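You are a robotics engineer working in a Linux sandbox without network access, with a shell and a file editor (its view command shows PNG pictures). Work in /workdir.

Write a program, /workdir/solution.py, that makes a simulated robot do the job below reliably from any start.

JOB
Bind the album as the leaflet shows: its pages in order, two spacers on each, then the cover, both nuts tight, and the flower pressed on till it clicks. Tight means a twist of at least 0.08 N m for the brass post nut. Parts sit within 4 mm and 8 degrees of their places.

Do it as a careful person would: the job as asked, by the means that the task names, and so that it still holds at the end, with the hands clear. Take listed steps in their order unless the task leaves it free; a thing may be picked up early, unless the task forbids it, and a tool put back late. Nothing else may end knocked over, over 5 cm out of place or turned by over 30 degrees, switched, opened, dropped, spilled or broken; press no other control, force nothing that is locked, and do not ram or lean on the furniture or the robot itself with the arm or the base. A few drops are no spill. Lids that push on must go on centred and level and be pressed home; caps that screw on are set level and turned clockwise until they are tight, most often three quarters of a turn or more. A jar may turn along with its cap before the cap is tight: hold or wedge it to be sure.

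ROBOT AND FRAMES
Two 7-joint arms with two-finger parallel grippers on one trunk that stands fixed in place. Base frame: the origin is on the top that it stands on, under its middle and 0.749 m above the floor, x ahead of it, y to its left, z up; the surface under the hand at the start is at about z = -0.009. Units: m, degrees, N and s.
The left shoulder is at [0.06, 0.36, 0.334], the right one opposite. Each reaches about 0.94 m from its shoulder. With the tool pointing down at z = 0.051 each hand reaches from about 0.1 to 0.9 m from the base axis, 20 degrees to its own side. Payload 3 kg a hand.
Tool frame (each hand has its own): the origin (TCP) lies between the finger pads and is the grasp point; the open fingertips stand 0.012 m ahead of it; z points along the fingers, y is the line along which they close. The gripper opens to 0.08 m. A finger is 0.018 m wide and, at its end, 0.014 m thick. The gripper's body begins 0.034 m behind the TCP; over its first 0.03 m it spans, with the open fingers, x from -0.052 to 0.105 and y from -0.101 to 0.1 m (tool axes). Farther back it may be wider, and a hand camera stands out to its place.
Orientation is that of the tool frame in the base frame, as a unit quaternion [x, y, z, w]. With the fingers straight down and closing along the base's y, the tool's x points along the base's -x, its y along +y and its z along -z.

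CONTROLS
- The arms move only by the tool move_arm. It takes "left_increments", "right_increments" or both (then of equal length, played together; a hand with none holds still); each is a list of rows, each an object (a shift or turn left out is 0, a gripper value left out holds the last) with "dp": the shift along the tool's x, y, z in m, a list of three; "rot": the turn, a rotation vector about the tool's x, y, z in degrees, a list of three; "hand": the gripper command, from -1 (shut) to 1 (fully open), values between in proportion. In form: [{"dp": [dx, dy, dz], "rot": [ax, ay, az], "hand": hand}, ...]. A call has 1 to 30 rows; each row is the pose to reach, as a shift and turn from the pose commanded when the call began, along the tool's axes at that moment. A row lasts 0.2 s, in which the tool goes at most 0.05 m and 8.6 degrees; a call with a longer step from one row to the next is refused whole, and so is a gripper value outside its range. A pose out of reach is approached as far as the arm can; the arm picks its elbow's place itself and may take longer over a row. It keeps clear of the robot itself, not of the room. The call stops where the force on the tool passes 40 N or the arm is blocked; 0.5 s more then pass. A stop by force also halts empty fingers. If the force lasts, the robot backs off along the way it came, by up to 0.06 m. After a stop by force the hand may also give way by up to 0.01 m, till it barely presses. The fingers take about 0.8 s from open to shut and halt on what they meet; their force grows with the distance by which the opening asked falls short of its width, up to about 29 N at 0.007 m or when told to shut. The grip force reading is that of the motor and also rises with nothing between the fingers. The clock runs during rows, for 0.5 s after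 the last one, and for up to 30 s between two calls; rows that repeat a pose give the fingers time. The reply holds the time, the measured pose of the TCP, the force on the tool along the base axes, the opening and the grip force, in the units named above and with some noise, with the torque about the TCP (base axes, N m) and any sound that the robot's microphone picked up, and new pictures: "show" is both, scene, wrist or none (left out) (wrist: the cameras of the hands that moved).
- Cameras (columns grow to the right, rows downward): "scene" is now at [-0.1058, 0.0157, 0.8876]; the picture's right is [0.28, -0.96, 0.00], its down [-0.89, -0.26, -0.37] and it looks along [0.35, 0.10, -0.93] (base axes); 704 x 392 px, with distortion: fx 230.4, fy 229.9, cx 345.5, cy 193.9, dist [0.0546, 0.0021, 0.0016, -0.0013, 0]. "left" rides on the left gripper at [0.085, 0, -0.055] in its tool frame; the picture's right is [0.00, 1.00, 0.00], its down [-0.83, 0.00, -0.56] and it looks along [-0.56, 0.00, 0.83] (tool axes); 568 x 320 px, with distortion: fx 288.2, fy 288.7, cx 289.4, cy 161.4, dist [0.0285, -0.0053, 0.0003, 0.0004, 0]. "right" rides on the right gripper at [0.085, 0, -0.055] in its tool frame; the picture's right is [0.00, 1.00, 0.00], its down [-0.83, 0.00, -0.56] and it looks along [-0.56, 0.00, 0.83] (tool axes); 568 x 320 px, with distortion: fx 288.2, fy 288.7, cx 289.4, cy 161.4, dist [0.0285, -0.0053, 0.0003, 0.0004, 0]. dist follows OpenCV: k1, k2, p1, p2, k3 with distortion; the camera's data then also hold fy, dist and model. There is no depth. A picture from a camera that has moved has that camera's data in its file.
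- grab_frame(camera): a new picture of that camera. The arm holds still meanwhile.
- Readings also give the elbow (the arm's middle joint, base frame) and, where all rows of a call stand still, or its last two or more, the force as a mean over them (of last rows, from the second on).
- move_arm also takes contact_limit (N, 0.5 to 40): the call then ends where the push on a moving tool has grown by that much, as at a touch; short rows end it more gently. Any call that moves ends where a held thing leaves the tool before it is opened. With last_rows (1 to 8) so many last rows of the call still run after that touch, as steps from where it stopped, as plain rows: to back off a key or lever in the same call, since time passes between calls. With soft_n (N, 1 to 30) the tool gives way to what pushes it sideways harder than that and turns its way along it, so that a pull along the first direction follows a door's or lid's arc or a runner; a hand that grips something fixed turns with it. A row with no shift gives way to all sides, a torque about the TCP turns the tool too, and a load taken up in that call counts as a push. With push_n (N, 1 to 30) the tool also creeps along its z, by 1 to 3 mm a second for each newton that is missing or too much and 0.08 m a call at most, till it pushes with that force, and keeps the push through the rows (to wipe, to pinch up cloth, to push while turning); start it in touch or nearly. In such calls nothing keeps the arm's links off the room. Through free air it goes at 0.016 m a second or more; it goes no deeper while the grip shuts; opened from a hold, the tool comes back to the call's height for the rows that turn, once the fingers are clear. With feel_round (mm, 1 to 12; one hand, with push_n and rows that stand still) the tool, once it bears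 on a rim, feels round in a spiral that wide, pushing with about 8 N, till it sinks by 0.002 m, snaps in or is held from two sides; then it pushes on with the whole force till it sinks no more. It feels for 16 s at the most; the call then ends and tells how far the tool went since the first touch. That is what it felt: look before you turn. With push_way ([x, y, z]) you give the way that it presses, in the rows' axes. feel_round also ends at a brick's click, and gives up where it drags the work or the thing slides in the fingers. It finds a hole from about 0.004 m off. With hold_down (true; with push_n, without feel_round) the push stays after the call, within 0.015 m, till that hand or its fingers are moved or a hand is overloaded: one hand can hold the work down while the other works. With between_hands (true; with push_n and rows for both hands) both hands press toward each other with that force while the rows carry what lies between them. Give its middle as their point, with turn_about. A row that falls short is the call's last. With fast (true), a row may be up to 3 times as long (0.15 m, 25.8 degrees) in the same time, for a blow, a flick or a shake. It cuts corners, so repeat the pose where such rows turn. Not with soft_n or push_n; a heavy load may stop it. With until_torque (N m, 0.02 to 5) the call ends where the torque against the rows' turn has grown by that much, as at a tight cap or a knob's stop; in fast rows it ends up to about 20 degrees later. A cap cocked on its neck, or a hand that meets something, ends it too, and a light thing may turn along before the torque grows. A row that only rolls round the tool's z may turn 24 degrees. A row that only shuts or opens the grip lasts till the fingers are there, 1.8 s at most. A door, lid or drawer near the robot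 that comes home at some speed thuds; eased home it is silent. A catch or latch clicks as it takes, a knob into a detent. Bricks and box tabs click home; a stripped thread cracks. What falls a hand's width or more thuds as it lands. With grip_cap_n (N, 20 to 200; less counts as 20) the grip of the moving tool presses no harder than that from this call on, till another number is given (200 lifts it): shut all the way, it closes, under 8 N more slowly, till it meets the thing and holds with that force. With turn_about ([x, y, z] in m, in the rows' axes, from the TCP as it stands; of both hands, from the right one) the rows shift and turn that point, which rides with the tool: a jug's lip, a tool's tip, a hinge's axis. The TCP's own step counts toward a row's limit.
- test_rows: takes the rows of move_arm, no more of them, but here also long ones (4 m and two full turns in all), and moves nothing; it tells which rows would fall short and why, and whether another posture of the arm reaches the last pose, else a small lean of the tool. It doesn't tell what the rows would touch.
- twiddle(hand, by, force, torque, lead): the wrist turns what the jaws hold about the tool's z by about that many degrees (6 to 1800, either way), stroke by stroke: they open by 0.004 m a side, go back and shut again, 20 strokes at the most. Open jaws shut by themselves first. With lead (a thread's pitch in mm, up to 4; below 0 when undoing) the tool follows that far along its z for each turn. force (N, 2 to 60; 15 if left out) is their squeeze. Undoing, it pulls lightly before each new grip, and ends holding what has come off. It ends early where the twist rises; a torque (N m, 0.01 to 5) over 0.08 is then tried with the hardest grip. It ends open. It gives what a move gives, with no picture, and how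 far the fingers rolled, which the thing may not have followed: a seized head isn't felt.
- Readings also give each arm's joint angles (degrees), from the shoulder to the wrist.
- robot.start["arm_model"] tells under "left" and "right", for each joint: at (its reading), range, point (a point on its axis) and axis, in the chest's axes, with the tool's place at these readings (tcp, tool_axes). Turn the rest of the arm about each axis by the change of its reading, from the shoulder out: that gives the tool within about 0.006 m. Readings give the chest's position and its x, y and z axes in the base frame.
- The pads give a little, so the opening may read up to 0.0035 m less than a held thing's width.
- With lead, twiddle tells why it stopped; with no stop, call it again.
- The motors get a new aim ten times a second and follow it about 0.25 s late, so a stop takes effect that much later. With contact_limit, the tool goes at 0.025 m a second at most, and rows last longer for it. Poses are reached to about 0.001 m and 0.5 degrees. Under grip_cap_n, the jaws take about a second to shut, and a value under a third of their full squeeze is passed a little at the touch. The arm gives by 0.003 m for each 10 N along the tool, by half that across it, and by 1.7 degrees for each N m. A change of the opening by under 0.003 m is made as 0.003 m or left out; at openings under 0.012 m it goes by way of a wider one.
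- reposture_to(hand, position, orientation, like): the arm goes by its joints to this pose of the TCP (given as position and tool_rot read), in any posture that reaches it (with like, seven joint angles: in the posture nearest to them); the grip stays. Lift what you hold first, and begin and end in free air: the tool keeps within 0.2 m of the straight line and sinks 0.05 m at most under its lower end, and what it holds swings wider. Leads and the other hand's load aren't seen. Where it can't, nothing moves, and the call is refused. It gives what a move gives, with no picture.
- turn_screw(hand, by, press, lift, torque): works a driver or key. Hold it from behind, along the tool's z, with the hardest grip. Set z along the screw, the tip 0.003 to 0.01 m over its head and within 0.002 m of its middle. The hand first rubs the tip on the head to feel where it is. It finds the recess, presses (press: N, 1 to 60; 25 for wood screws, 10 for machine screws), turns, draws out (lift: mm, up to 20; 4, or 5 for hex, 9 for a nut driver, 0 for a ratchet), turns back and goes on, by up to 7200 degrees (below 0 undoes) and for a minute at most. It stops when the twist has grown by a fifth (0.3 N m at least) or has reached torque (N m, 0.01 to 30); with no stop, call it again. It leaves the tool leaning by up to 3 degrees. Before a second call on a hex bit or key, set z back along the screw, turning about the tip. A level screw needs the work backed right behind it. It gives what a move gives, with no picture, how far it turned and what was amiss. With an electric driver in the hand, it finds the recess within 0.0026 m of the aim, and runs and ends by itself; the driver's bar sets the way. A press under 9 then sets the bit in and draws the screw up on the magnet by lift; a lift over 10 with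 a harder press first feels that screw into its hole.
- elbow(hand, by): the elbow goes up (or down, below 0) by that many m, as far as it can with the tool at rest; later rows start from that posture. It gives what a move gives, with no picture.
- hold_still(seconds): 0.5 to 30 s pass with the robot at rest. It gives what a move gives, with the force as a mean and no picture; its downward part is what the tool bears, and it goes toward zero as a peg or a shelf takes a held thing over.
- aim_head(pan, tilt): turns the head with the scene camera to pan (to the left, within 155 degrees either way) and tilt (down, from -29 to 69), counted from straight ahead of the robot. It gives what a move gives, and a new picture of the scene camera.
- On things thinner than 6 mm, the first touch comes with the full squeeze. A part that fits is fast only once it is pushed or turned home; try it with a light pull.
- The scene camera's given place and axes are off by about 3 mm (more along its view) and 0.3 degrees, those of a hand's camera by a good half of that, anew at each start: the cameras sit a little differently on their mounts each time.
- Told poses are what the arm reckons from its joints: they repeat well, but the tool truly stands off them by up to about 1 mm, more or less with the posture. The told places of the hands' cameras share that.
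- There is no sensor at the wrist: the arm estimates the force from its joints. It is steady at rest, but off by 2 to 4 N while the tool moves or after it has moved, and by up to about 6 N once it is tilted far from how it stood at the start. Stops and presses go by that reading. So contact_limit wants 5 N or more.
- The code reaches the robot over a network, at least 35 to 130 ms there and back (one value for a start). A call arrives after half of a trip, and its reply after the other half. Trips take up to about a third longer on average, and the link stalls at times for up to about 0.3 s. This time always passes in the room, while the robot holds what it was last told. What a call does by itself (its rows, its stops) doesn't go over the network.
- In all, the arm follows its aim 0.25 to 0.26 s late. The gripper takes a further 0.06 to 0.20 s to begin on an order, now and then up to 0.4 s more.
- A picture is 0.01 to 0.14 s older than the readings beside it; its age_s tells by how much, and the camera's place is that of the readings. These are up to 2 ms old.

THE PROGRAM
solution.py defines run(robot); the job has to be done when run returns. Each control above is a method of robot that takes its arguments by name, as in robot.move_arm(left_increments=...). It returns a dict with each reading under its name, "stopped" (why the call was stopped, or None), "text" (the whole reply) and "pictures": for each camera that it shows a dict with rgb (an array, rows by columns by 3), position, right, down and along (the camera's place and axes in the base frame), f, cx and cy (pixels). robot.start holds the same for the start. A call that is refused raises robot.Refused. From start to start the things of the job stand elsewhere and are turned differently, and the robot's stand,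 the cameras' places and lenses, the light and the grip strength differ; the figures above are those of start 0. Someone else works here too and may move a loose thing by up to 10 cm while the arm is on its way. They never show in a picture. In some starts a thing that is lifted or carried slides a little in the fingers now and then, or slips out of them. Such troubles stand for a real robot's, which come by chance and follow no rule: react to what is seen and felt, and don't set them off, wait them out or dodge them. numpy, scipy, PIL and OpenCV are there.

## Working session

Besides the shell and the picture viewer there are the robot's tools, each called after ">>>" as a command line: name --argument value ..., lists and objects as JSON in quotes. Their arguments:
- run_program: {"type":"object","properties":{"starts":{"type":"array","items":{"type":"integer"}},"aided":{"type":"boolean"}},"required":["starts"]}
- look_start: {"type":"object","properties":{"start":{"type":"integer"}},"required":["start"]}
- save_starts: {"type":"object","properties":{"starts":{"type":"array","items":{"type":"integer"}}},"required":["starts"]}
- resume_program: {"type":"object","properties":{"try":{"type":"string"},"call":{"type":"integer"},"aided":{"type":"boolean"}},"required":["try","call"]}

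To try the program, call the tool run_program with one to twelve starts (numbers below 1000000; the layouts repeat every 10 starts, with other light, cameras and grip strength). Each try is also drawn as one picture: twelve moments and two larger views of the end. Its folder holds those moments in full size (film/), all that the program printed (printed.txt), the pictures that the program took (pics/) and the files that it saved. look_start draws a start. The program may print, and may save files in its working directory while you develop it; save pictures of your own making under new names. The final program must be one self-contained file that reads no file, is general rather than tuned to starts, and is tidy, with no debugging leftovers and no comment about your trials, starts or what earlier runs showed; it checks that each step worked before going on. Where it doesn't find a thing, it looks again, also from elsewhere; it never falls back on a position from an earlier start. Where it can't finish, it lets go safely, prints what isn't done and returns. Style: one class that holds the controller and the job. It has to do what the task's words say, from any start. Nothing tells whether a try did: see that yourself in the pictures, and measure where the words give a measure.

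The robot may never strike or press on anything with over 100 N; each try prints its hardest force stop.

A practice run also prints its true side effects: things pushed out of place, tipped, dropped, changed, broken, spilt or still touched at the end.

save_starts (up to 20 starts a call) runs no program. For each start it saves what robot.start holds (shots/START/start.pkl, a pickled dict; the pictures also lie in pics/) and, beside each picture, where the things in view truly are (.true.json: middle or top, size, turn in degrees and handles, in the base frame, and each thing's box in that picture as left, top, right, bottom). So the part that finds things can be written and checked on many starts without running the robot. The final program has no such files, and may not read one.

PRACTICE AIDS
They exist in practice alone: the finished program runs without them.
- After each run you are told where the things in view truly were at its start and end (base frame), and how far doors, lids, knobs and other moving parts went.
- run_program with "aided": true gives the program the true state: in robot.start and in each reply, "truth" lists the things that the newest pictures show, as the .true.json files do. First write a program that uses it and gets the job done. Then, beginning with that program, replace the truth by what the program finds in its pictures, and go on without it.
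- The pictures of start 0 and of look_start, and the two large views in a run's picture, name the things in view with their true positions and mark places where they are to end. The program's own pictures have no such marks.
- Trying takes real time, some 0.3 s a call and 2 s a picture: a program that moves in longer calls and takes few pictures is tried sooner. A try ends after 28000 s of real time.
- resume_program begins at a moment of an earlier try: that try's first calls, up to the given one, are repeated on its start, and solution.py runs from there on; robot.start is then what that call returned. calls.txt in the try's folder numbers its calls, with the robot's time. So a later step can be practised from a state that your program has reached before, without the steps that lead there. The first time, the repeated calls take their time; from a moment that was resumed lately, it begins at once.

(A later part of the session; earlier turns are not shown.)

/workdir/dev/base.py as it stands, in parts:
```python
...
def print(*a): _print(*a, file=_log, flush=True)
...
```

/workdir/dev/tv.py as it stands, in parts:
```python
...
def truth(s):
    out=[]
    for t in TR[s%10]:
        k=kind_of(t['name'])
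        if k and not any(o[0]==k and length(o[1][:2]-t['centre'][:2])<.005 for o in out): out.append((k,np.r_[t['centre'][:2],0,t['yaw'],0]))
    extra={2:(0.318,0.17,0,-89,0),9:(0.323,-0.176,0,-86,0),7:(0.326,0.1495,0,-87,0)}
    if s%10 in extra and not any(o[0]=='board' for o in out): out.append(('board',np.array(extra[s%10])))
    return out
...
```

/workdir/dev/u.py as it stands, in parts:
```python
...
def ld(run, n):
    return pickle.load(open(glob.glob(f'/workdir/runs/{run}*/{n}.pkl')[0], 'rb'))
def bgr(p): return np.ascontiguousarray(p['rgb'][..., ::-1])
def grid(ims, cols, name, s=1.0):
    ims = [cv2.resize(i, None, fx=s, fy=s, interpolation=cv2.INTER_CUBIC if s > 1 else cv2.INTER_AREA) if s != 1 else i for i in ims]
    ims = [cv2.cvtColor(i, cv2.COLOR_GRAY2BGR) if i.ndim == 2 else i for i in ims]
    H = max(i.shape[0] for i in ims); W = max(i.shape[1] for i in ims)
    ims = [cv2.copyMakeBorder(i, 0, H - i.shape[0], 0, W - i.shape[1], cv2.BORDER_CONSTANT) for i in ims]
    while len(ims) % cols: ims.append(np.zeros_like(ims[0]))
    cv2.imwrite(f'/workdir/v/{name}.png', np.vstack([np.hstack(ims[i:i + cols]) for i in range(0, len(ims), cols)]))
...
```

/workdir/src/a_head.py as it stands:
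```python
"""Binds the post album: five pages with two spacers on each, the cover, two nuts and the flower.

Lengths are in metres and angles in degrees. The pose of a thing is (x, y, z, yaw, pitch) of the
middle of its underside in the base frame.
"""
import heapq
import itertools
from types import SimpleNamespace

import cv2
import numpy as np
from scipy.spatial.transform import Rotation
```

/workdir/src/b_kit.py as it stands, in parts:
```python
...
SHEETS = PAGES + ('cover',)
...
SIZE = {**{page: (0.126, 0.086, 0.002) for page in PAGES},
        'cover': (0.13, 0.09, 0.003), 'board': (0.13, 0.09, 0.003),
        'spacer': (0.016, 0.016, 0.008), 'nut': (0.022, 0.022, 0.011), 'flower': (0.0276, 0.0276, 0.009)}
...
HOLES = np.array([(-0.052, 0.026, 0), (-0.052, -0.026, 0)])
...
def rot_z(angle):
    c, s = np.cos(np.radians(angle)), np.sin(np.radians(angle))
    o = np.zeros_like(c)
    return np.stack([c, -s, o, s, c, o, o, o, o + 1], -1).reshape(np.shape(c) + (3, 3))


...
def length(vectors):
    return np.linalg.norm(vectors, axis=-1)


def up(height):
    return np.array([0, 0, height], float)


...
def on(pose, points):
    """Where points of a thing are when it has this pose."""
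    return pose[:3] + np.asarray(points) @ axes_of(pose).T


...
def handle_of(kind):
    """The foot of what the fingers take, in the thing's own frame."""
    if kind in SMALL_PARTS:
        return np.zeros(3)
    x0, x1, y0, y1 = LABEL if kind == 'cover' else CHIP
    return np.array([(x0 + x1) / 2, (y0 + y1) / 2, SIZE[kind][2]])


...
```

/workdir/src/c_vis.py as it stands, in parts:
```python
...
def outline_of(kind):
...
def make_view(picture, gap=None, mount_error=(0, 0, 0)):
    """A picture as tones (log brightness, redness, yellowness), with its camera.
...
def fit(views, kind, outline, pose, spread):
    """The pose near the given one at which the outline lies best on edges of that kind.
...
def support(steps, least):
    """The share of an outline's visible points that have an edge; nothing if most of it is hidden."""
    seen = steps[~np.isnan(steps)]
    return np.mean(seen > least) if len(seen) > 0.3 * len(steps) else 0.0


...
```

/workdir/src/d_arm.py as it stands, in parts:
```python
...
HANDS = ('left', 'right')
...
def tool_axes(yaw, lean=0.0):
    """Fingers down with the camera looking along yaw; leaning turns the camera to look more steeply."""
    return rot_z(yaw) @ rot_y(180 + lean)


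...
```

```bash
cd /workdir; cat dev/t8.py; cat dev/tv.py; cat dev/u.py
```

```text
def run(robot):
    b = Base(robot)
    things = {}
    def note(r):
        for t in r.get('truth') or []:
            things[(t['name'], round(t['centre'][0], 2), round(t['centre'][1], 2))] = t
    for h in HANDS:
        p, R = b.cmd[h]
        b.go(h, [p[0], p[1], max(p[2], 0.33)])
        b.go(h, [min(p[0], 0.44), p[1], 0.36])
    def ring(h, az, r, z, lean):
        az = az * MIRROR[h][1, 1]
        return b.jp(h, FOOT[h] + rz(az) @ [r, 0, z], down(az, lean))
    for h in HANDS: ring(h, 0, 0.36, 0.38, 0)
    for h in HANDS: ring(h, -60, 0.36, 0.38, 0)
    r = robot.aim_head(pan=0, tilt=66)
    print(type(r['truth']), str(r['truth'])[:300])
    T = r['truth']
    if isinstance(T, dict): T = T.get('things') or sum([v if isinstance(v, list) else v['things'] for v in T.values()], [])
    cv = [t for t in T if 'front cover' in t['name']][0]
    bc, by = (np.array([0.255, 0.134, 0]), -84) if cv['yaw'] > 0 else (np.array([0.318, 0.17, 0]), -89)
    top = cv['foot_top_z'][0] + 0.068
    def near(n): return min([t for t in T if n in t['name']], key=lambda t: np.linalg.norm(np.array(t['centre'][:2]) - [0.27, 0.05]))
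    table = near('spacer')['foot_top_z'][0]
    posts = [np.r_[bc[:2], top] + rz(by) @ [-0.052, s * 0.026, 0] for s in (1, -1)]
    h = 'left'; R = down(by)
    def say(tag): print(tag, b.last['text'][:60].replace('\n', ' | '), '...', {k: v for k, v in b.last.items() if k not in ('pictures', 'text', 'truth') and not k.startswith(('right', 'chest', 'head', 'left_joint', 'left_elbow', 'left_tool'))})
    def pick(t, name, dz=0.0145, R=R):
        c = np.array(t['centre']); c[2] = table
        b.go(h, np.r_[b.cmd[h][0][:2], table + 0.12])
        b.go(h, c + [0, 0, 0.12], R, step=0.03, hand=0.0); b.snap(h, name + '_hover')
        b.go(h, c + [0, 0, 0.035], step=0.02); b.snap(h, name + '_low')
        b.go(h, c + [0, 0, dz], step=0.004); b.snap(h, name + '_at')
        b.go(h, hand=-1); b.snap(h, name + '_grip')
        e = b.pose(h)[0] - c
        b.go(h, c + [0, 0, 0.12], step=0.02); b.snap(h, name + '_up')
        return e
    b.jp(h, posts[0] * .5 + posts[1] * .5 + [0, 0, 0.2], R)
    for k, (x, y) in enumerate([(-.03, .05), (-.03, 0), (-.03, -.05), (-.052, .026), (-.052, -.026)]):
        b.go(h, np.r_[bc[:2], top + 0.03] + rz(by) @ [x, y, 0], step=0.02); b.snap(h, f'posts{k}')
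    mode = 1 if abs(near('flower')['centre'][1]) < 0.06 else 0
    if mode == 0:
        e = pick(near('spacer'), 'spacer')
        for k, off in enumerate([(0, 0), (1, 0), (-1, 0), (0, 1), (0, -1), (2, 0), (-2, 0), (0, 2), (0, -2), (3, 0), (-3, 0), (0, 3), (0, -3)]):
            p = posts[0] + e + rz(by) @ [off[0] / 1000, off[1] / 1000, 0]
            b.go(h, p + [0, 0, 0.008], step=0.01)
            b.go(h, p + [0, 0, 0.003], step=0.002); b.snap(h, f'over{k}')
            a = rz(-by) @ (b.pose(h)[0] - posts[0] - e) * 1000
            b.go(h, p + [0, 0, -0.008], step=0.001, contact_limit=8)
            print('TRY', off, a.round(1), (rz(-by) @ (b.pose(h)[0] - posts[0] - e) * 1000).round(1), b.last[h + '_force'], b.last['stopped'])
            b.snap(h, f'in{k}')
            b.go(h, np.r_[b.cmd[h][0][:2], p[2] + 0.008], step=0.004)
        p = posts[0] + e + rz(by) @ [0.002, 0.002, 0]
        b.go(h, p + [0, 0, 0.002], step=0.002)
        b.last = robot.move_arm(left_increments=[{}] * 5, push_n=6, feel_round=4); say('FEEL')
        b.cmd[h] = (b.pose(h)[0], R)
        b.go(h, np.r_[b.cmd[h][0][:2], top - 0.031], step=0.004, contact_limit=8)
        b.go(h, hand=-0.4); say('OPEN'); b.snap(h, 'released')
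        b.go(h, np.r_[b.cmd[h][0][:2], top + 0.04], step=0.01); b.snap(h, 'after')
    else:
        e = pick(near('nut'), 'nut')
        p = posts[0] + e
        b.go(h, p + [0, 0, 0.02], step=0.02)
        b.go(h, p + [0, 0, 0.004], step=0.004); b.snap(h, 'nut_over')
        b.go(h, p + [0, 0, -0.01], step=0.001, contact_limit=6); say('NUT'); b.snap(h, 'nut_on')
        print('depth', (b.pose(h)[0] - p) * 1000)
        for k in range(2):
            try:
                b.last = robot.twiddle(hand=h, by=1080, force=15, torque=0.12, lead=1.0); print(b.last['text']); print('depth', (b.pose(h)[0] - p) * 1000)
            except robot.Refused as x: print('refused', x)
            b.snap(h, f'nut_tw{k}')
        b.cmd[h] = b.pose(h)
        b.go(h, hand=0); b.go(h, b.cmd[h][0] + [0, 0, 0.05], step=0.01); b.snap(h, 'nut_after')
        cv = near('cover'); stud = np.r_[cv['centre'][:2], table + 0.003] + rz(cv['yaw']) @ [0.041, -0.021, 0]
        if np.linalg.norm(np.array(near('flower')['centre'][:2]) - FOOT[h][:2]) > 0.75: return
        b.go(h, None, R)
        e = pick(near('flower'), 'flower')
        p = stud + e
        b.go(h, p + [0, 0, 0.11], step=0.02); b.snap(h, 'fl_hover')
        b.go(h, p + [0, 0, 0.02], step=0.02); b.snap(h, 'fl_low')
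        b.go(h, p + [0, 0, 0.009], step=0.004); b.snap(h, 'fl_over')
        b.go(h, p + [0, 0, -0.004], step=0.001, contact_limit=6); say('FL'); b.snap(h, 'fl_on')
        print('depth', (b.pose(h)[0] - p) * 1000)
        for f in (10, 18, 26):
            b.last = robot.move_arm(left_increments=[{}] * 10, push_n=f); say('PUSH'); print('depth', (b.pose(h)[0] - p) * 1000)
        b.cmd[h] = b.pose(h)
        b.go(h, hand=0); b.go(h, b.cmd[h][0] + [0, 0, 0.05], step=0.01); b.snap(h, 'fl_after')
import sys, time, pickle, glob
from u import ld, bgr, grid
exec(''.join(open('/workdir/src/'+f).read() for f in ('a_head.py','b_kit.py','c_vis.py')))
np.set_printoptions(suppress=True,linewidth=220,precision=3)
TR=pickle.load(open('/workdir/dev/truth.pkl','rb'))
def kind_of(n):
    if 'album page' in n: return n.split()[0]
    for k,w in (('cover','front cover'),('board','back board'),('spacer','spacer'),('nut','post nut'),('flower','flower'),('leaflet','album leaflet')):
        if w in n: return k
def truth(s):
    out=[]
    for t in TR[s%10]:
        k=kind_of(t['name'])
        if k and not any(o[0]==k and length(o[1][:2]-t['centre'][:2])<.005 for o in out): out.append((k,np.r_[t['centre'][:2],0,t['yaw'],0]))
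    extra={2:(0.318,0.17,0,-89,0),9:(0.323,-0.176,0,-86,0),7:(0.326,0.1495,0,-87,0)}
    if s%10 in extra and not any(o[0]=='board' for o in out): out.append(('board',np.array(extra[s%10])))
    return out
def table_of(s):
    return [t for t in ld(f'007_start{s}','scene0')['truth'] if 'page' in t['name'] or 'spacer' in t['name']][0]['foot_top_z'][0]
def mount_error(pics):
    errs=[]
    for pic in pics:
        view=make_view(pic); o=fingertip_outline()
        o[:,:3]=o[:,:3]@view.tool_axes.T; o[:,3:6]=o[:,3:6]@view.tool_axes.T
        pose,_=fit([view],'finger',o,np.r_[view.tcp,0,0],(.002,.002,.002,0,0))
        errs.append((view.tcp-pose[:3])@view.tool_axes)
    return np.median(errs,0),np.array(errs)
def draw(pic,view,outline,pose,S=2,im=None,col=(0,0,255)):
    if im is None: im=cv2.resize((255*(bgr(pic)/255.)**.7).astype(np.uint8),None,fx=S,fy=S,interpolation=cv2.INTER_CUBIC)
    P=on(pose,outline[:,:3]); N=outline[:,3:6]@axes_of(pose).T
    P=P-((N*(view.position-P)).sum(1)>0)[:,None]*outline[:,6:7]*axes_of(pose)[:,2]
    for u,v in project(view,P): cv2.circle(im,(int((u+.5)*S),int((v+.5)*S)),1,col,-1)
    return im
import pickle, numpy as np, cv2, json, glob
def ld(run, n):
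    return pickle.load(open(glob.glob(f'/workdir/runs/{run}*/{n}.pkl')[0], 'rb'))
def bgr(p): return np.ascontiguousarray(p['rgb'][..., ::-1])
def grid(ims, cols, name, s=1.0):
    ims = [cv2.resize(i, None, fx=s, fy=s, interpolation=cv2.INTER_CUBIC if s > 1 else cv2.INTER_AREA) if s != 1 else i for i in ims]
    ims = [cv2.cvtColor(i, cv2.COLOR_GRAY2BGR) if i.ndim == 2 else i for i in ims]
    H = max(i.shape[0] for i in ims); W = max(i.shape[1] for i in ims)
    ims = [cv2.copyMakeBorder(i, 0, H - i.shape[0], 0, W - i.shape[1], cv2.BORDER_CONSTANT) for i in ims]
    while len(ims) % cols: ims.append(np.zeros_like(ims[0]))
    cv2.imwrite(f'/workdir/v/{name}.png', np.vstack([np.hstack(ims[i:i + cols]) for i in range(0, len(ims), cols)]))
def proj(p, X):
    X = np.asarray(X, float) - p['position']
    z = X @ p['along']; x = X @ p['right'] / z; y = X @ p['down'] / z
    k1, k2, p1, p2, k3 = p['dist']; r2 = x * x + y * y
    g = 1 + k1 * r2 + k2 * r2 ** 2 + k3 * r2 ** 3
    return np.stack([p['f'] * (x * g + 2 * p1 * x * y + p2 * (r2 + 2 * x * x)) + p['cx'], p['fy'] * (y * g + p1 * (r2 + 2 * y * y) + 2 * p2 * x * y) + p['cy']], -1)
def ray(p, uv):
    K = np.array([[p['f'], 0, p['cx']], [0, p['fy'], p['cy']], [0, 0, 1]])
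    q = cv2.undistortPoints(np.array(uv, float).reshape(-1, 1, 2), K, np.array(p['dist'], float)).reshape(-1, 2)
    return q[:, :1] * p['right'] + q[:, 1:] * p['down'] + p['along']
def onz(p, uv, z):
    d = ray(p, uv); return p['position'] + d * ((z - p['position'][2]) / d[:, 2:])
def ortho(p, c, yaw, w, h, res):
    a = np.radians(yaw); ex = np.array([np.cos(a), np.sin(a), 0]); ey = np.array([-np.sin(a), np.cos(a), 0])
    u = np.arange(-w / 2, w / 2 + 1e-9, res); v = -np.arange(-h / 2, h / 2 + 1e-9, res)
    X = np.array(c) + u[None, :, None] * ex + v[:, None, None] * ey
    m = proj(p, X).astype(np.float32)
    return cv2.remap(bgr(p), m[..., 0], m[..., 1], cv2.INTER_CUBIC)
def loadpic(path):
    d = json.load(open(path[:-4] + '.json'))
    d = {k: (np.array(v) if isinstance(v, list) else v) for k, v in d.items()}
    d['rgb'] = cv2.imread(path)[..., ::-1].copy()
    return d
```

```bash
cd /workdir; cat dev/base.py
```

```text
import numpy as np, cv2, pickle, json
from scipy.spatial.transform import Rotation as Rot

_log = open('log.txt', 'w')
_print = print
def print(*a): _print(*a, file=_log, flush=True)
np.set_printoptions(suppress=True, linewidth=200)
DOWN = Rot.from_quat([0, 1, 0, 0])
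def down(yaw, pitch=0.0):
    return Rot.from_euler('z', yaw, degrees=True) * DOWN * Rot.from_euler('y', pitch, degrees=True)

class Base:
    def __init__(self, robot):
        self.robot = robot
        self.last = robot.start
        self.cmd = {h: (np.array(self.last[h + '_position']), Rot.from_quat(self.last[h + '_tool_rot'])) for h in ('left', 'right')}
        self.n = 0
    def pose(self, h):
        return np.array(self.last[h + '_position']), Rot.from_quat(self.last[h + '_tool_rot'])
    def go(self, h, p=None, R=None, hand=None, step=0.045, turn=8.0, hold=0, **kw):
        p0, R0 = self.cmd[h]
        p = p0 if p is None else np.array(p, float)
        R = R0 if R is None else R
        rv = (R0.inv() * R).as_rotvec(degrees=True)
        n = int(max(1, np.ceil(np.linalg.norm(p - p0) / step), np.ceil(np.linalg.norm(rv) / turn)))
        if n + hold > 30:
            self.go(h, (p + p0) / 2, R0 * Rot.from_rotvec(rv / 2, degrees=True), hand, step, turn, **kw)
            if self.last['stopped']: return self.last
            return self.go(h, p, R, hand, step, turn, hold, **kw)
        d = R0.inv().apply(p - p0)
        rows = []
        for i in list(range(1, n + 1)) + [n] * hold:
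            r = {'dp': (d * i / n).tolist(), 'rot': (rv * i / n).tolist()}
            if hand is not None: r['hand'] = hand
            rows.append(r)
        self.last = self.robot.move_arm(**{h + '_increments': rows}, **kw)
        self.cmd[h] = (p, R)
        q, Q = self.pose(h)
        print('go', h, np.round(p, 4), 'err', np.round((q - p) * 1000, 1), np.round((R.inv() * Q).as_rotvec(degrees=True), 2), 'F', self.last[h + '_force'], 'gap', self.last[h + '_finger_gap'], self.last[h + '_grasp_force'], 'q', self.last[h + '_joint angles'], 't', self.last['time'], self.last['stopped'])
        if self.last['stopped'] or np.linalg.norm(q - p) > 0.004:
            print(self.last['text'])
            self.cmd[h] = (q, Q)
        return self.last
    def snap(self, cam, name):
        r = self.robot.grab_frame(camera=cam)
        pic = r['pictures'][cam]
        pickle.dump({'pic': pic, 'truth': r.get('truth'), 'r': {k: v for k, v in r.items() if k not in ('pictures',)}, 'last': {k: v for k, v in self.last.items() if k not in ('pictures',)}}, open(f'{name}.pkl', 'wb'))
        return r

    def q(self, h):
        return np.array(self.last[h + '_joint angles']) * SIGNS[h]
    def joints(self, h, q):
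        p, R = fk(h, q)
        try:
            self.last = self.robot.reposture_to(hand=h, position=p.tolist(), orientation=Rot.from_matrix(R).as_quat().tolist(), like=[float(x) for x in q * SIGNS[h]])
        except self.robot.Refused as e:
            print('refused', h, np.round(q), e); return False
        self.cmd[h] = (p, Rot.from_matrix(R)) if not self.last['stopped'] else self.pose(h)
        print('joints', h, np.round(q, 1), self.q(h), np.round(p, 3), np.round((self.pose(h)[0] - p) * 1000, 1), self.last['time'], self.last['stopped'])
        return not self.last['stopped']
    def jp(self, h, p, R, like=None):
        Q = ik(h, np.array(p, float), R.as_matrix(), 1.0)
        Q = Q[((Q > LIM[h][:, 0] + 2) & (Q < LIM[h][:, 1] - 2)).all(1)]
        c = np.abs(Q[:, [2, 4]]).sum(1) if like is None else np.abs(Q - like).sum(1)
        return self.joints(h, Q[c.argmin()])
```

View /workdir/start0/pics/000_scene.png

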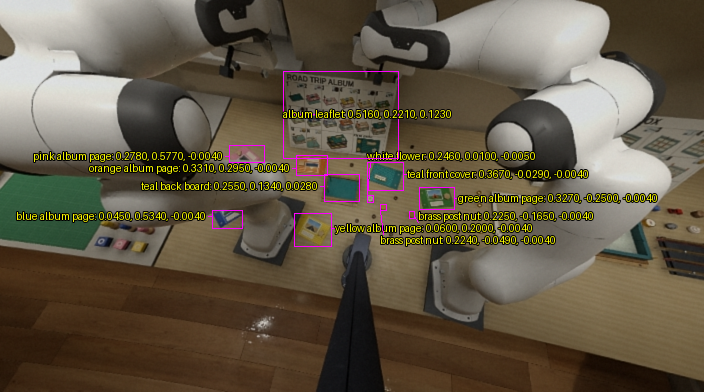

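```bash
cd /workdir/dev; cat > ls1.py <<'E'
from tv import *
for s in range(10):
    T=truth(s)
    b=[p for k,p in T if k=='board'][0]
    print('L',s,'board',b[[0,1,3]], 'n spacers',sum(k=='spacer' for k,p in T))
    out=[]
    for k,p in T:
        if k in('board','leaflet'): continue
        h=on(p,handle_of(k))
        rl,rr=length(h[:2]-(.06,.36)),length(h[:2]-(.06,-.36))
        out.append(f"{k[:3]}({h[0]:.2f},{h[1]:.2f}|{rl:.2f},{rr:.2f}"+(f"|{p[3]:.0f}" if k in SHEETS else '')+")")
    print(' '.join(out))
    print('   posts',[(round(length(on(b,h)[:2]-(.06,.36)),3),round(length(on(b,h)[:2]-(.06,-.36)),3)) for h in list(HOLES)+[handle_of('pink')]])
E
python ls1.py | sed 's/np.float64//g'
```

```text
L 0 board [  0.255   0.134 -84.   ] n spacers 10
pin(0.30,0.62|0.35,1.01|65) yel(0.05,0.16|0.20,0.52|-101) gre(0.34,-0.29|0.71,0.29|-69) blu(0.08,0.51|0.15,0.87|-39) spa(0.54,-0.11|0.67,0.54) ora(0.32,0.34|0.26,0.75|100) cov(0.35,-0.01|0.47,0.45|85) nut(0.23,-0.17|0.55,0.26) nut(0.22,-0.05|0.44,0.35) flo(0.25,0.01|0.40,0.41) spa(0.42,-0.13|0.61,0.43) spa(0.14,0.04|0.33,0.41) spa(0.38,0.12|0.40,0.58) spa(0.47,-0.26|0.74,0.42) spa(0.28,-0.09|0.50,0.35) spa(0.18,-0.02|0.40,0.36) spa(0.12,-0.10|0.47,0.26) spa(0.20,-0.29|0.66,0.16) spa(0.22,0.38|0.16,0.76)
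   posts [((0.275), (0.589)), ((0.241), (0.567)), ((0.336), (0.493))]
L 1 board [  0.343  -0.066 -94.   ] n spacers 10
pin(0.52,0.24|0.47,0.76|154) yel(0.38,0.08|0.43,0.55|-73) gre(0.45,-0.40|0.86,0.39|105) spa(0.49,-0.33|0.82,0.43) blu(0.30,0.29|0.25,0.69|-62) ora(0.24,-0.02|0.42,0.38|-2) cov(0.38,-0.29|0.73,0.33|-116) nut(0.24,-0.31|0.69,0.19) nut(0.17,-0.10|0.47,0.28) flo(0.27,-0.46|0.85,0.24) spa(0.25,0.05|0.36,0.45) spa(0.20,-0.22|0.60,0.20) spa(0.45,-0.11|0.61,0.46) spa(0.28,-0.20|0.60,0.27) spa(0.37,-0.16|0.61,0.37) spa(0.24,-0.41|0.80,0.19) spa(0.21,-0.47|0.84,0.18) spa(0.37,-0.48|0.90,0.33) spa(0.21,-0.52|0.89,0.22)
   posts [((0.489), (0.465)), ((0.455), (0.435)), ((0.547), (0.375))]
L 2 board [  0.318   0.17  -89.   ] n spacers 10
pin(0.39,0.39|0.33,0.82|-133) yel(0.30,0.34|0.24,0.74|9) gre(0.32,-0.25|0.66,0.28|141) blu(0.26,0.51|0.25,0.90|90) ora(0.08,0.14|0.22,0.50|-126) cov(0.39,-0.03|0.51,0.47|-83) nut(0.34,-0.13|0.56,0.36) nut(0.22,-0.21|0.59,0.22) flo(0.23,-0.27|0.65,0.19) spa(0.43,0.16|0.42,0.64) spa(0.43,-0.12|0.60,0.44) spa(0.28,0.04|0.39,0.45) spa(0.25,-0.06|0.46,0.35) spa(0.13,0.04|0.33,0.40) spa(0.26,-0.16|0.55,0.28) spa(0.17,0.08|0.30,0.45) spa(0.23,-0.03|0.42,0.37) spa(0.46,-0.17|0.66,0.45) spa(0.07,-0.01|0.37,0.35)
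   posts [((0.315), (0.648)), ((0.269), (0.626)), ((0.349), (0.551))]
L 3 board [  0.341   0.248 -96.   ] n spacers 10
pin(0.54,0.66|0.56,1.12|13) yel(0.28,0.45|0.24,0.84|19) gre(0.44,-0.18|0.66,0.42|13) blu(0.34,0.68|0.43,1.08|18) ora(0.44,0.40|0.39,0.85|-93) spa(0.44,0.16|0.43,0.65) cov(0.35,0.09|0.39,0.53|61) nut(0.21,-0.13|0.51,0.28) nut(0.26,-0.17|0.57,0.27) flo(0.15,-0.25|0.62,0.14) spa(0.15,0.26|0.14,0.62) spa(0.23,0.14|0.28,0.53) spa(0.09,0.12|0.24,0.48) spa(0.26,-0.11|0.51,0.32) spa(0.19,0.25|0.17,0.62) spa(0.29,-0.13|0.54,0.33) spa(0.23,-0.06|0.45,0.34) spa(0.38,0.36|0.32,0.79) spa(0.20,0.31|0.15,0.69)
   posts [((0.319), (0.727)), ((0.267), (0.712)), ((0.317), (0.628))]
L 4 board [  0.351   0.243 -90.   ] n spacers 10
pin(0.49,0.62|0.50,1.07|-137) yel(0.17,0.39|0.11,0.75|-133) gre(0.50,-0.13|0.66,0.49|161) blu(0.18,0.66|0.32,1.02|-30) spa(0.17,0.18|0.21,0.55) ora(0.34,0.45|0.30,0.86|-88) spa(0.28,-0.06|0.47,0.37) cov(0.41,0.02|0.49,0.52|-81) nut(0.14,-0.18|0.54,0.20) nut(0.18,0.30|0.14,0.67) flo(0.34,-0.25|0.67,0.30) spa(0.19,0.08|0.31,0.46) spa(0.29,-0.02|0.44,0.41) spa(0.21,0.18|0.23,0.56) spa(0.27,0.14|0.31,0.54) spa(0.30,0.09|0.36,0.51) spa(0.38,0.37|0.32,0.80) spa(0.33,0.34|0.27,0.74) spa(0.23,0.28|0.19,0.66)
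   posts [((0.324), (0.728)), ((0.273), (0.707)), ((0.333), (0.63))]
L 5 board [  0.347  -0.047 -91.   ] n spacers 10
pin(0.46,0.39|0.40,0.85|75) spa(0.46,-0.02|0.55,0.52) yel(0.29,0.09|0.35,0.50|-85) gre(0.42,-0.34|0.79,0.36|105) blu(0.30,0.44|0.25,0.83|33) ora(0.42,0.09|0.45,0.57|-92) cov(0.22,0.01|0.38,0.40|1) nut(0.37,-0.28|0.71,0.32) flo(0.39,-0.23|0.68,0.36) spa(0.13,-0.20|0.56,0.18) spa(0.10,-0.04|0.40,0.33) spa(0.32,-0.30|0.71,0.26) spa(0.18,-0.21|0.58,0.19) spa(0.21,-0.11|0.49,0.29) spa(0.43,-0.20|0.68,0.41) spa(0.30,-0.17|0.59,0.30) spa(0.33,-0.41|0.81,0.27) nut(0.14,-0.50|0.87,0.16) spa(0.17,-0.41|0.77,0.12)
   posts [((0.474), (0.481)), ((0.441), (0.45)), ((0.534), (0.393))]
L 6 board [  0.366   0.434 -92.   ] n spacers 10
pin(0.37,0.58|0.38,0.99|-153) yel(0.18,0.41|0.13,0.78|-107) gre(0.38,-0.05|0.52,0.44|177) spa(0.30,0.53|0.29,0.92) blu(0.26,0.74|0.43,1.11|-113) spa(0.45,0.43|0.39,0.88) ora(0.25,0.61|0.31,0.99|3) cov(0.45,0.21|0.42,0.69|-87) nut(0.16,0.00|0.37,0.38) nut(0.56,0.13|0.55,0.70) flo(0.39,0.09|0.43,0.56) spa(0.14,0.28|0.11,0.64) spa(0.34,0.12|0.37,0.56) spa(0.30,0.09|0.36,0.51) spa(0.26,0.20|0.26,0.59) spa(0.38,0.33|0.33,0.76) spa(0.29,0.29|0.24,0.69) spa(0.34,0.30|0.29,0.72) spa(0.23,0.32|0.17,0.70)
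   posts [((0.356), (0.909)), ((0.309), (0.893)), ((0.306), (0.809))]
L 7 board [  0.326   0.149 -87.   ] n spacers 10
pin(0.47,0.51|0.44,0.96|-55) spa(0.08,0.19|0.17,0.55) yel(0.20,0.32|0.14,0.69|-170) gre(0.37,-0.27|0.70,0.32|-158) spa(0.11,-0.06|0.43,0.30) blu(0.20,0.49|0.19,0.86|18) spa(0.09,-0.19|0.55,0.18) ora(0.17,0.19|0.20,0.57|105) spa(0.13,-0.02|0.39,0.35) spa(0.30,-0.23|0.64,0.27) cov(0.39,-0.03|0.51,0.47|-95) nut(0.27,-0.04|0.45,0.39) nut(0.26,-0.10|0.50,0.32) flo(0.18,0.05|0.34,0.42) spa(0.30,-0.14|0.55,0.32) spa(0.47,-0.12|0.63,0.47) spa(0.44,0.12|0.45,0.61) spa(0.20,-0.07|0.45,0.32) spa(0.43,0.20|0.40,0.67)
   posts [((0.329), (0.633)), ((0.286), (0.608)), ((0.37), (0.537))]
L 8 board [  0.342  -0.152 -88.   ] n spacers 10
pin(0.51,0.21|0.47,0.73|55) yel(0.12,-0.15|0.52,0.21|3) spa(0.48,-0.16|0.67,0.47) gre(0.34,-0.46|0.87,0.30|155) blu(0.30,0.08|0.37,0.51|1) ora(0.24,0.31|0.19,0.69|153) spa(0.49,-0.21|0.71,0.46) cov(0.38,-0.31|0.74,0.32|-9) nut(0.27,-0.56|0.94,0.29) flo(0.39,-0.62|1.04,0.42) spa(0.21,-0.28|0.66,0.17) spa(0.32,-0.03|0.47,0.42) spa(0.45,-0.08|0.59,0.48) spa(0.21,-0.24|0.62,0.19) spa(0.23,-0.20|0.58,0.23) spa(0.22,-0.46|0.84,0.19) spa(0.24,-0.38|0.76,0.18) spa(0.15,-0.50|0.87,0.17) nut(0.16,-0.40|0.77,0.11)
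   posts [((0.552), (0.402)), ((0.526), (0.363)), ((0.624), (0.328))]
L 9 board [  0.323  -0.176 -86.   ] n spacers 10
pin(0.53,0.17|0.51,0.71|-21) spa(0.25,0.05|0.37,0.45) yel(0.17,-0.06|0.44,0.32|1) spa(0.18,-0.23|0.60,0.18) spa(0.23,-0.30|0.68,0.18) gre(0.56,-0.47|0.97,0.51|72) spa(0.31,-0.29|0.70,0.26) spa(0.36,-0.52|0.93,0.34) blu(0.16,0.11|0.27,0.48|-169) ora(0.38,0.06|0.44,0.53|73) spa(0.23,-0.11|0.50,0.30) spa(0.41,-0.15|0.62,0.41) cov(0.41,-0.37|0.81,0.35|-88) nut(0.28,-0.35|0.74,0.22) nut(0.51,-0.38|0.86,0.45) spa(0.27,-0.44|0.83,0.23) spa(0.23,-0.47|0.85,0.20) spa(0.11,-0.50|0.87,0.15)
   posts [((0.56), (0.371)), ((0.539), (0.331)), ((0.638), (0.301))]
```

```bash
cd /workdir/dev; python - <<'E'
from u import *
ims=[bgr(ld('009_start10',n)['pic']) for n in ['posts0','posts1','nut_hover','nut_over','nut_on','fl_over']]
ims+=[bgr(ld('009_start2',n)['pic']) for n in ['spacer_low','spacer_grip','over0']]
grid(ims,3,'a',0.85)
E
ls ../runs/006_start1 | head -60 | tr '\n' ' '
```

```text
blue_full.pkl calls.txt film film.png green0_full.pkl green0_grip.pkl green0_later.pkl green0_up.pkl green1_full.pkl green1_grip.pkl green1_later.pkl green1_up.pkl log.txt orange0_full.pkl orange0_grip.pkl orange0_later.pkl orange0_up.pkl orange1_full.pkl orange1_grip.pkl orange1_later.pkl orange1_up.pkl pics pink0_full.pkl pink0_grip.pkl pink0_later.pkl pink0_up.pkl pink1_full.pkl pink1_grip.pkl pink1_later.pkl pink1_up.pkl printed.txt r0.pkl r1.pkl r2.pkl r3.pkl solution.py teal0_full.pkl teal0_grip.pkl teal0_later.pkl teal0_up.pkl teal1_full.pkl teal1_grip.pkl teal1_later.pkl teal1_up.pkl yellow0_full.pkl yellow0_grip.pkl yellow0_later.pkl yellow0_up.pkl yellow1_full.pkl yellow1_grip.pkl yellow1_later.pkl yellow1_up.pkl 
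```

View /workdir/v/a.png

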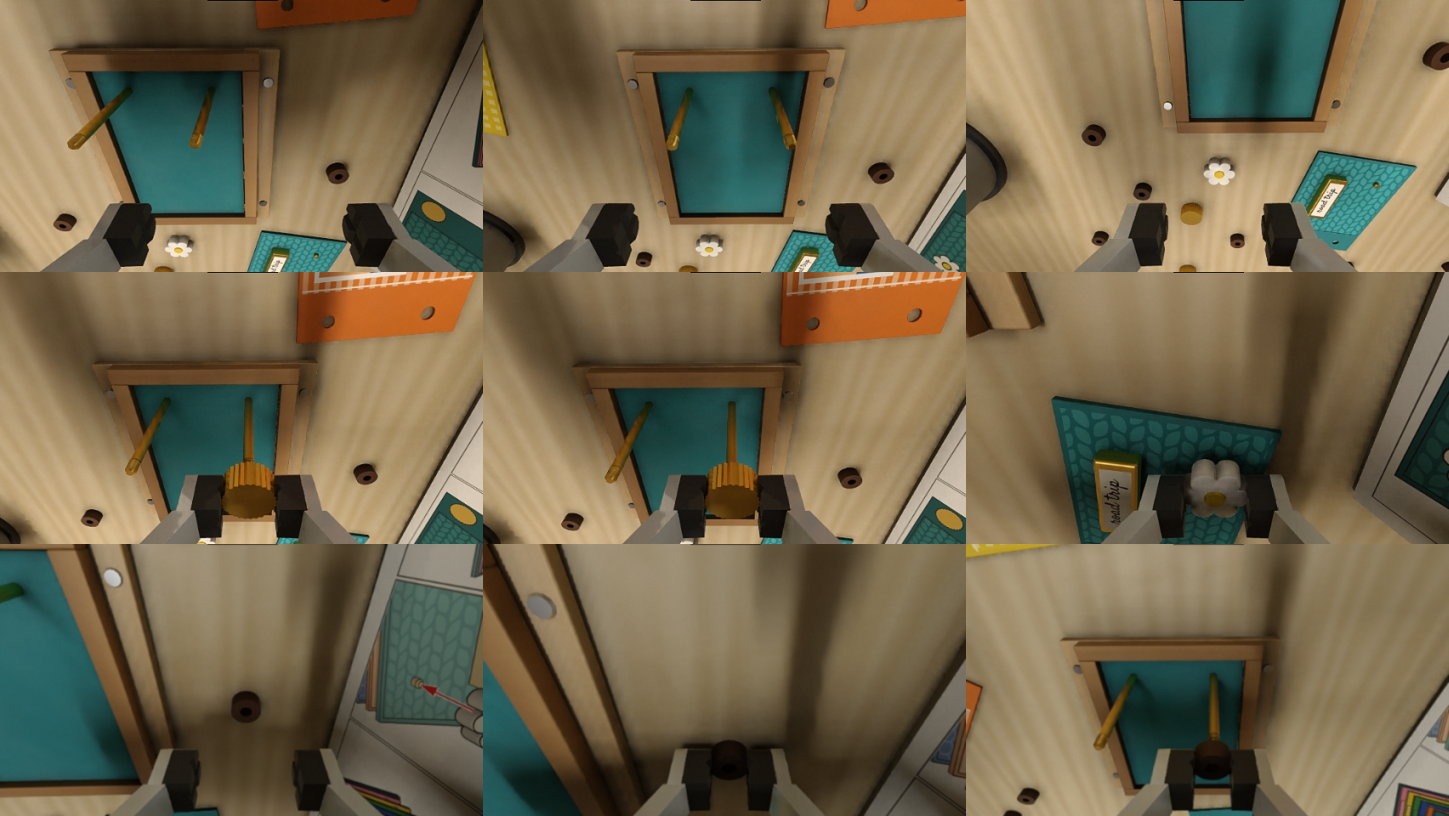

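```bash
cd /workdir/dev; python - <<'E'
from u import *
ims=[bgr(ld('006_start1',n)['pic']) for n in ['pink0_full','pink0_grip','pink0_up','green1_full','green1_grip','green1_up','teal0_full','teal0_up','teal1_up']]
grid(ims,3,'a',0.8)
d=ld('006_start1','pink0_up'); print(d['last'].keys()); print(d['last']['text']); print(d['pic'].keys())
E
```

```text
dict_keys(['stopped', 'text', 'time', 'left_position', 'left_tool_rot', 'left_force', 'left_wrist_torque', 'left_finger_gap', 'left_grasp_force', 'left_joint angles', 'left_elbow', 'right_position', 'right_tool_rot', 'right_force', 'right_wrist_torque', 'right_finger_gap', 'right_grasp_force', 'right_joint angles', 'right_elbow', "left joints allow a turn about the tool's z of", 'chest position', 'chest axes', 'head pan, tilt', 'truth'])
time: 36.7
left_position: [0.5157, 0.2429, 0.0677]
left_tool_rot: [0.974, -0.225, 0.0, -0.002]
left_force: [1.1, 0.0, -2.1]
left_wrist_torque: [-0.07, 0.01, -0.17]
left_finger_gap: 0.0226
left_grasp_force: 26.2
left_joint angles: [14.1, 18.1, 0.3, 142.4, -0.9, 19.6, -190.8]
left_elbow: [0.231, 0.3171, 0.6091]
right_position: [0.4004, -0.3599, 0.1998]
right_tool_rot: [0.0, 1.0, 0.001, 0.001]
right_force: [-1.4, -0.2, 0.0]
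right_wrist_torque: [0.05, -0.25, -0.08]
right_finger_gap: 0.08
right_grasp_force: 0.1
right_joint angles: [-0.2, -23.6, 0.3, 165.3, 0.3, 38.2, -0.2]
right_elbow: [0.0091, -0.3588, 0.6568]
left joints allow a turn about the tool's z of: [60.0, -350.0]
chest position: [0.0002, 0.0001, 0.3341]
chest axes: [[1.0, 0.0, 0.0], [0.0, 1.0, 0.0], [0.0, 0.0, 1.0]]
head pan, tilt: [-0.6, 63.2]
dict_keys(['position', 'right', 'down', 'along', 'f', 'cx', 'cy', 'fy', 'dist', 'model', 'age_s', 'rgb'])
```

View /workdir/v/a.png

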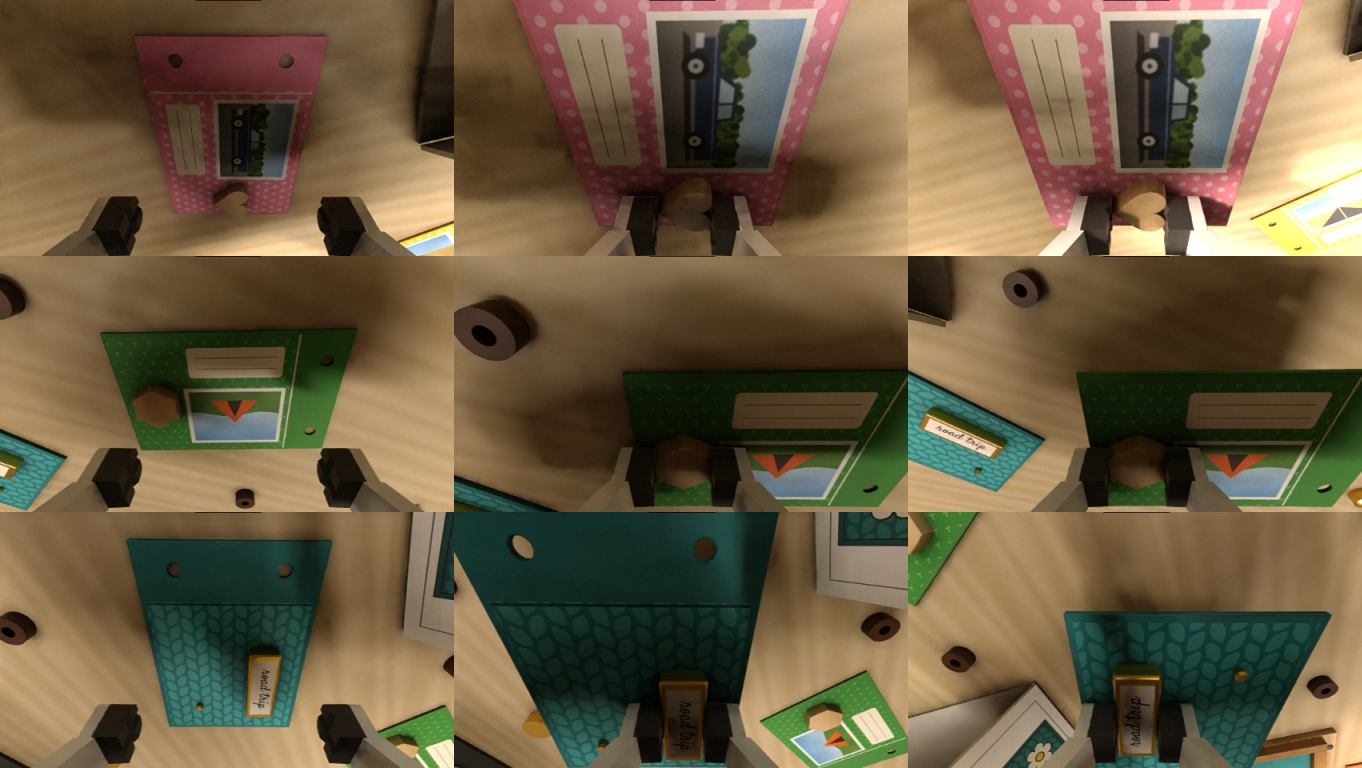

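```bash
cd /workdir; df -h . | tail -1; du -sh runs; ls runs/009_start2/pics | head -8; head -12 runs/009_start2/calls.txt | cut -c1-200; cd dev; cat > tv8.py <<'E'
from tv import *
exec(open('/workdir/src/d_arm.py').read())
ME={'left':np.array([1.45,.98,0])/1e3,'right':np.array([-.39,1.15,-.77])/1e3}
for name,kind,off in [('pink0','pink',0),('pink1','pink',90),('yellow0','yellow',0),('orange0','orange',0),('orange1','orange',90),('green0','green',0),('teal0','cover',0),('teal1','cover',180)]:
  for st in ('grip','up','later'):
    d=ld('006_start1',f'{name}_{st}'); pic=d['pic']; L=d['last']
    hand=min(HANDS,key=lambda h:length(np.array(L[h+'_position'])-pic['position']))
    v=make_view(pic,L[hand+'_finger_gap'],ME[hand])
    turn=tool_axes(0)@v.tool_axes.T
    z=-0.002-v.tcp[2]
    v.position=turn@(v.position-v.tcp); v.axes=v.axes@turn.T
    best=None
    for o in ({0:[0],180:[180],90:[90,-90]}[off]):
        g=np.r_[-rot_z(o)@handle_of(kind)-up(.0135),o,0]
        t=time.time(); p,s=fit([v],kind,outline_of(kind),g,(.001,.001,.001,2,1.5))
        if best is None or support(s,.1)>best[0]: best=(support(s,.1),p,np.isfinite(s).mean(),o)
    sc,p,vis,o=best
    print(name,st,hand,'handle',(on(p,handle_of(kind))*1e3).round(2),'yaw,pitch',(p[3:]-(o,0)).round(2),'holes',(on(p,HOLES.mean(0))*1e3).round(2),'sup %.2f vis %.2f'%(sc,vis),'z0 %.1f'%((z+SIZE[kind][2])*1e3) if st=='grip' else '', '%.2fs'%(time.time()-t))
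E
python tv8.py
```

```text
/dev/vda        252G  1.9G   80G   3% /
434M	runs
000_left.json
000_left.png
000_right.json
000_right.png
000_scene.json
000_scene.png
011_scene.json
011_scene.png
1 0.8 s move_arm
2 1.8 s move_arm
3 2.6 s move_arm
4 3.9 s move_arm
5 5.2 s reposture_to
6 6.8 s reposture_to
7 9.2 s reposture_to
8 11.8 s reposture_to
9 13.1 s aim_head
10 16.4 s reposture_to
11 18.8 s move_arm
12 18.9 s grab_frame
pink0 grip left handle [ -2.03   0.5  -12.84] yaw,pitch [0.59 0.16] holes [-98.03  -0.49 -14.57] sup 0.97 vis 0.64 z0 -13.1 0.08s
pink0 up left handle [ -2.06   0.45 -13.1 ] yaw,pitch [0.57 0.4 ] holes [-98.07  -0.49 -14.43] sup 0.97 vis 0.64  0.07s
pink0 later left handle [ -2.03   0.42 -13.18] yaw,pitch [0.49 0.44] holes [-98.04  -0.4  -14.45] sup 0.97 vis 0.64  0.07s
pink1 grip left handle [  0.51  -1.37 -12.77] yaw,pitch [ 0.41 -0.02] holes [ -0.19  94.62 -14.81] sup 1.00 vis 0.58 z0 -13.5 0.07s
pink1 up left handle [  0.05  -1.55 -12.35] yaw,pitch [ 0.29 -0.13] holes [ -0.42  94.44 -14.56] sup 0.97 vis 0.56  0.07s
pink1 later left handle [ -0.16  -1.55 -12.06] yaw,pitch [ 0.21 -0.29] holes [ -0.51  94.44 -14.54] sup 0.97 vis 0.55  0.07s
yellow0 grip left handle [ -2.06  -1.43 -12.56] yaw,pitch [ 0.11 -0.08] holes [-98.06  -1.62 -14.69] sup 0.97 vis 0.64 z0 -13.4 0.07s
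yellow0 up left handle [ -2.05  -1.37 -12.67] yaw,pitch [0.17 0.07] holes [-98.05  -1.66 -14.54] sup 0.97 vis 0.64  0.07s
yellow0 later left handle [ -2.05  -1.38 -12.69] yaw,pitch [0.18 0.06] holes [-98.05  -1.68 -14.59] sup 0.97 vis 0.64  0.07s
orange0 grip left handle [ -2.04  -0.02 -12.92] yaw,pitch [0.25 0.01] holes [-98.04  -0.45 -14.9 ] sup 0.93 vis 0.64 z0 -13.7 0.07s
orange0 up left handle [ -2.01  -0.02 -12.99] yaw,pitch [0.27 0.04] holes [-98.01  -0.46 -14.92] sup 0.90 vis 0.64  0.07s
orange0 later left handle [ -2.04   0.01 -12.96] yaw,pitch [0.23 0.06] holes [-98.04  -0.37 -14.86] sup 0.91 vis 0.64  0.07s
orange1 grip left handle [-10.16   2.98 -22.3 ] yaw,pitch [-2.18 -2.73] holes [ -6.52  98.71 -28.86] sup 0.55 vis 0.72 z0 -32.0 0.07s
orange1 up left handle [ -0.66  -1.59 -17.04] yaw,pitch [-1.88 -2.79] holes [  2.49  94.15 -23.7 ] sup 0.25 vis 0.71  0.07s
orange1 later left handle [ -0.51  -1.7  -17.11] yaw,pitch [-2.06 -2.84] holes [  2.93  94.02 -23.86] sup 0.25 vis 0.71  0.07s
green0 grip right handle [ -1.57   0.07 -13.83] yaw,pitch [0.62 0.27] holes [-97.58  -0.97 -15.37] sup 0.96 vis 0.62 z0 -13.8 0.07s
green0 up right handle [ -1.55   0.   -13.92] yaw,pitch [0.56 0.35] holes [-97.56  -0.94 -15.33] sup 0.96 vis 0.63  0.07s
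green0 later right handle [ -1.51   0.07 -14.04] yaw,pitch [0.61 0.34] holes [-97.52  -0.96 -15.47] sup 0.96 vis 0.63  0.07s
teal0 grip right handle [  1.12  -0.24 -13.47] yaw,pitch [-0.58 -0.22] holes [-69.07 -19.52 -16.74] sup 0.96 vis 0.58 z0 -13.2 0.05s
teal0 up right handle [  1.24  -0.66 -14.33] yaw,pitch [-0.95  0.25] holes [-69.1  -19.5  -17.01] sup 0.88 vis 0.58  0.05s
teal0 later right handle [  1.23  -0.47 -14.09] yaw,pitch [-0.7  -0.05] holes [-69.   -19.62 -17.15] sup 0.91 vis 0.58  0.05s
teal1 grip right handle [ -0.28   0.21 -14.34] yaw,pitch [-0.13 -0.4 ] holes [ 69.74  20.06 -17.83] sup 1.00 vis 0.42 z0 -13.6 0.05s
teal1 up right handle [ -0.27   0.28 -14.58] yaw,pitch [ 0.11 -0.58] holes [ 69.65  20.42 -18.29] sup 1.00 vis 0.42  0.05s
teal1 later right handle [ -0.25   0.31 -14.58] yaw,pitch [ 0.22 -0.64] holes [ 69.63  20.57 -18.36] sup 1.00 vis 0.42  0.05s
```

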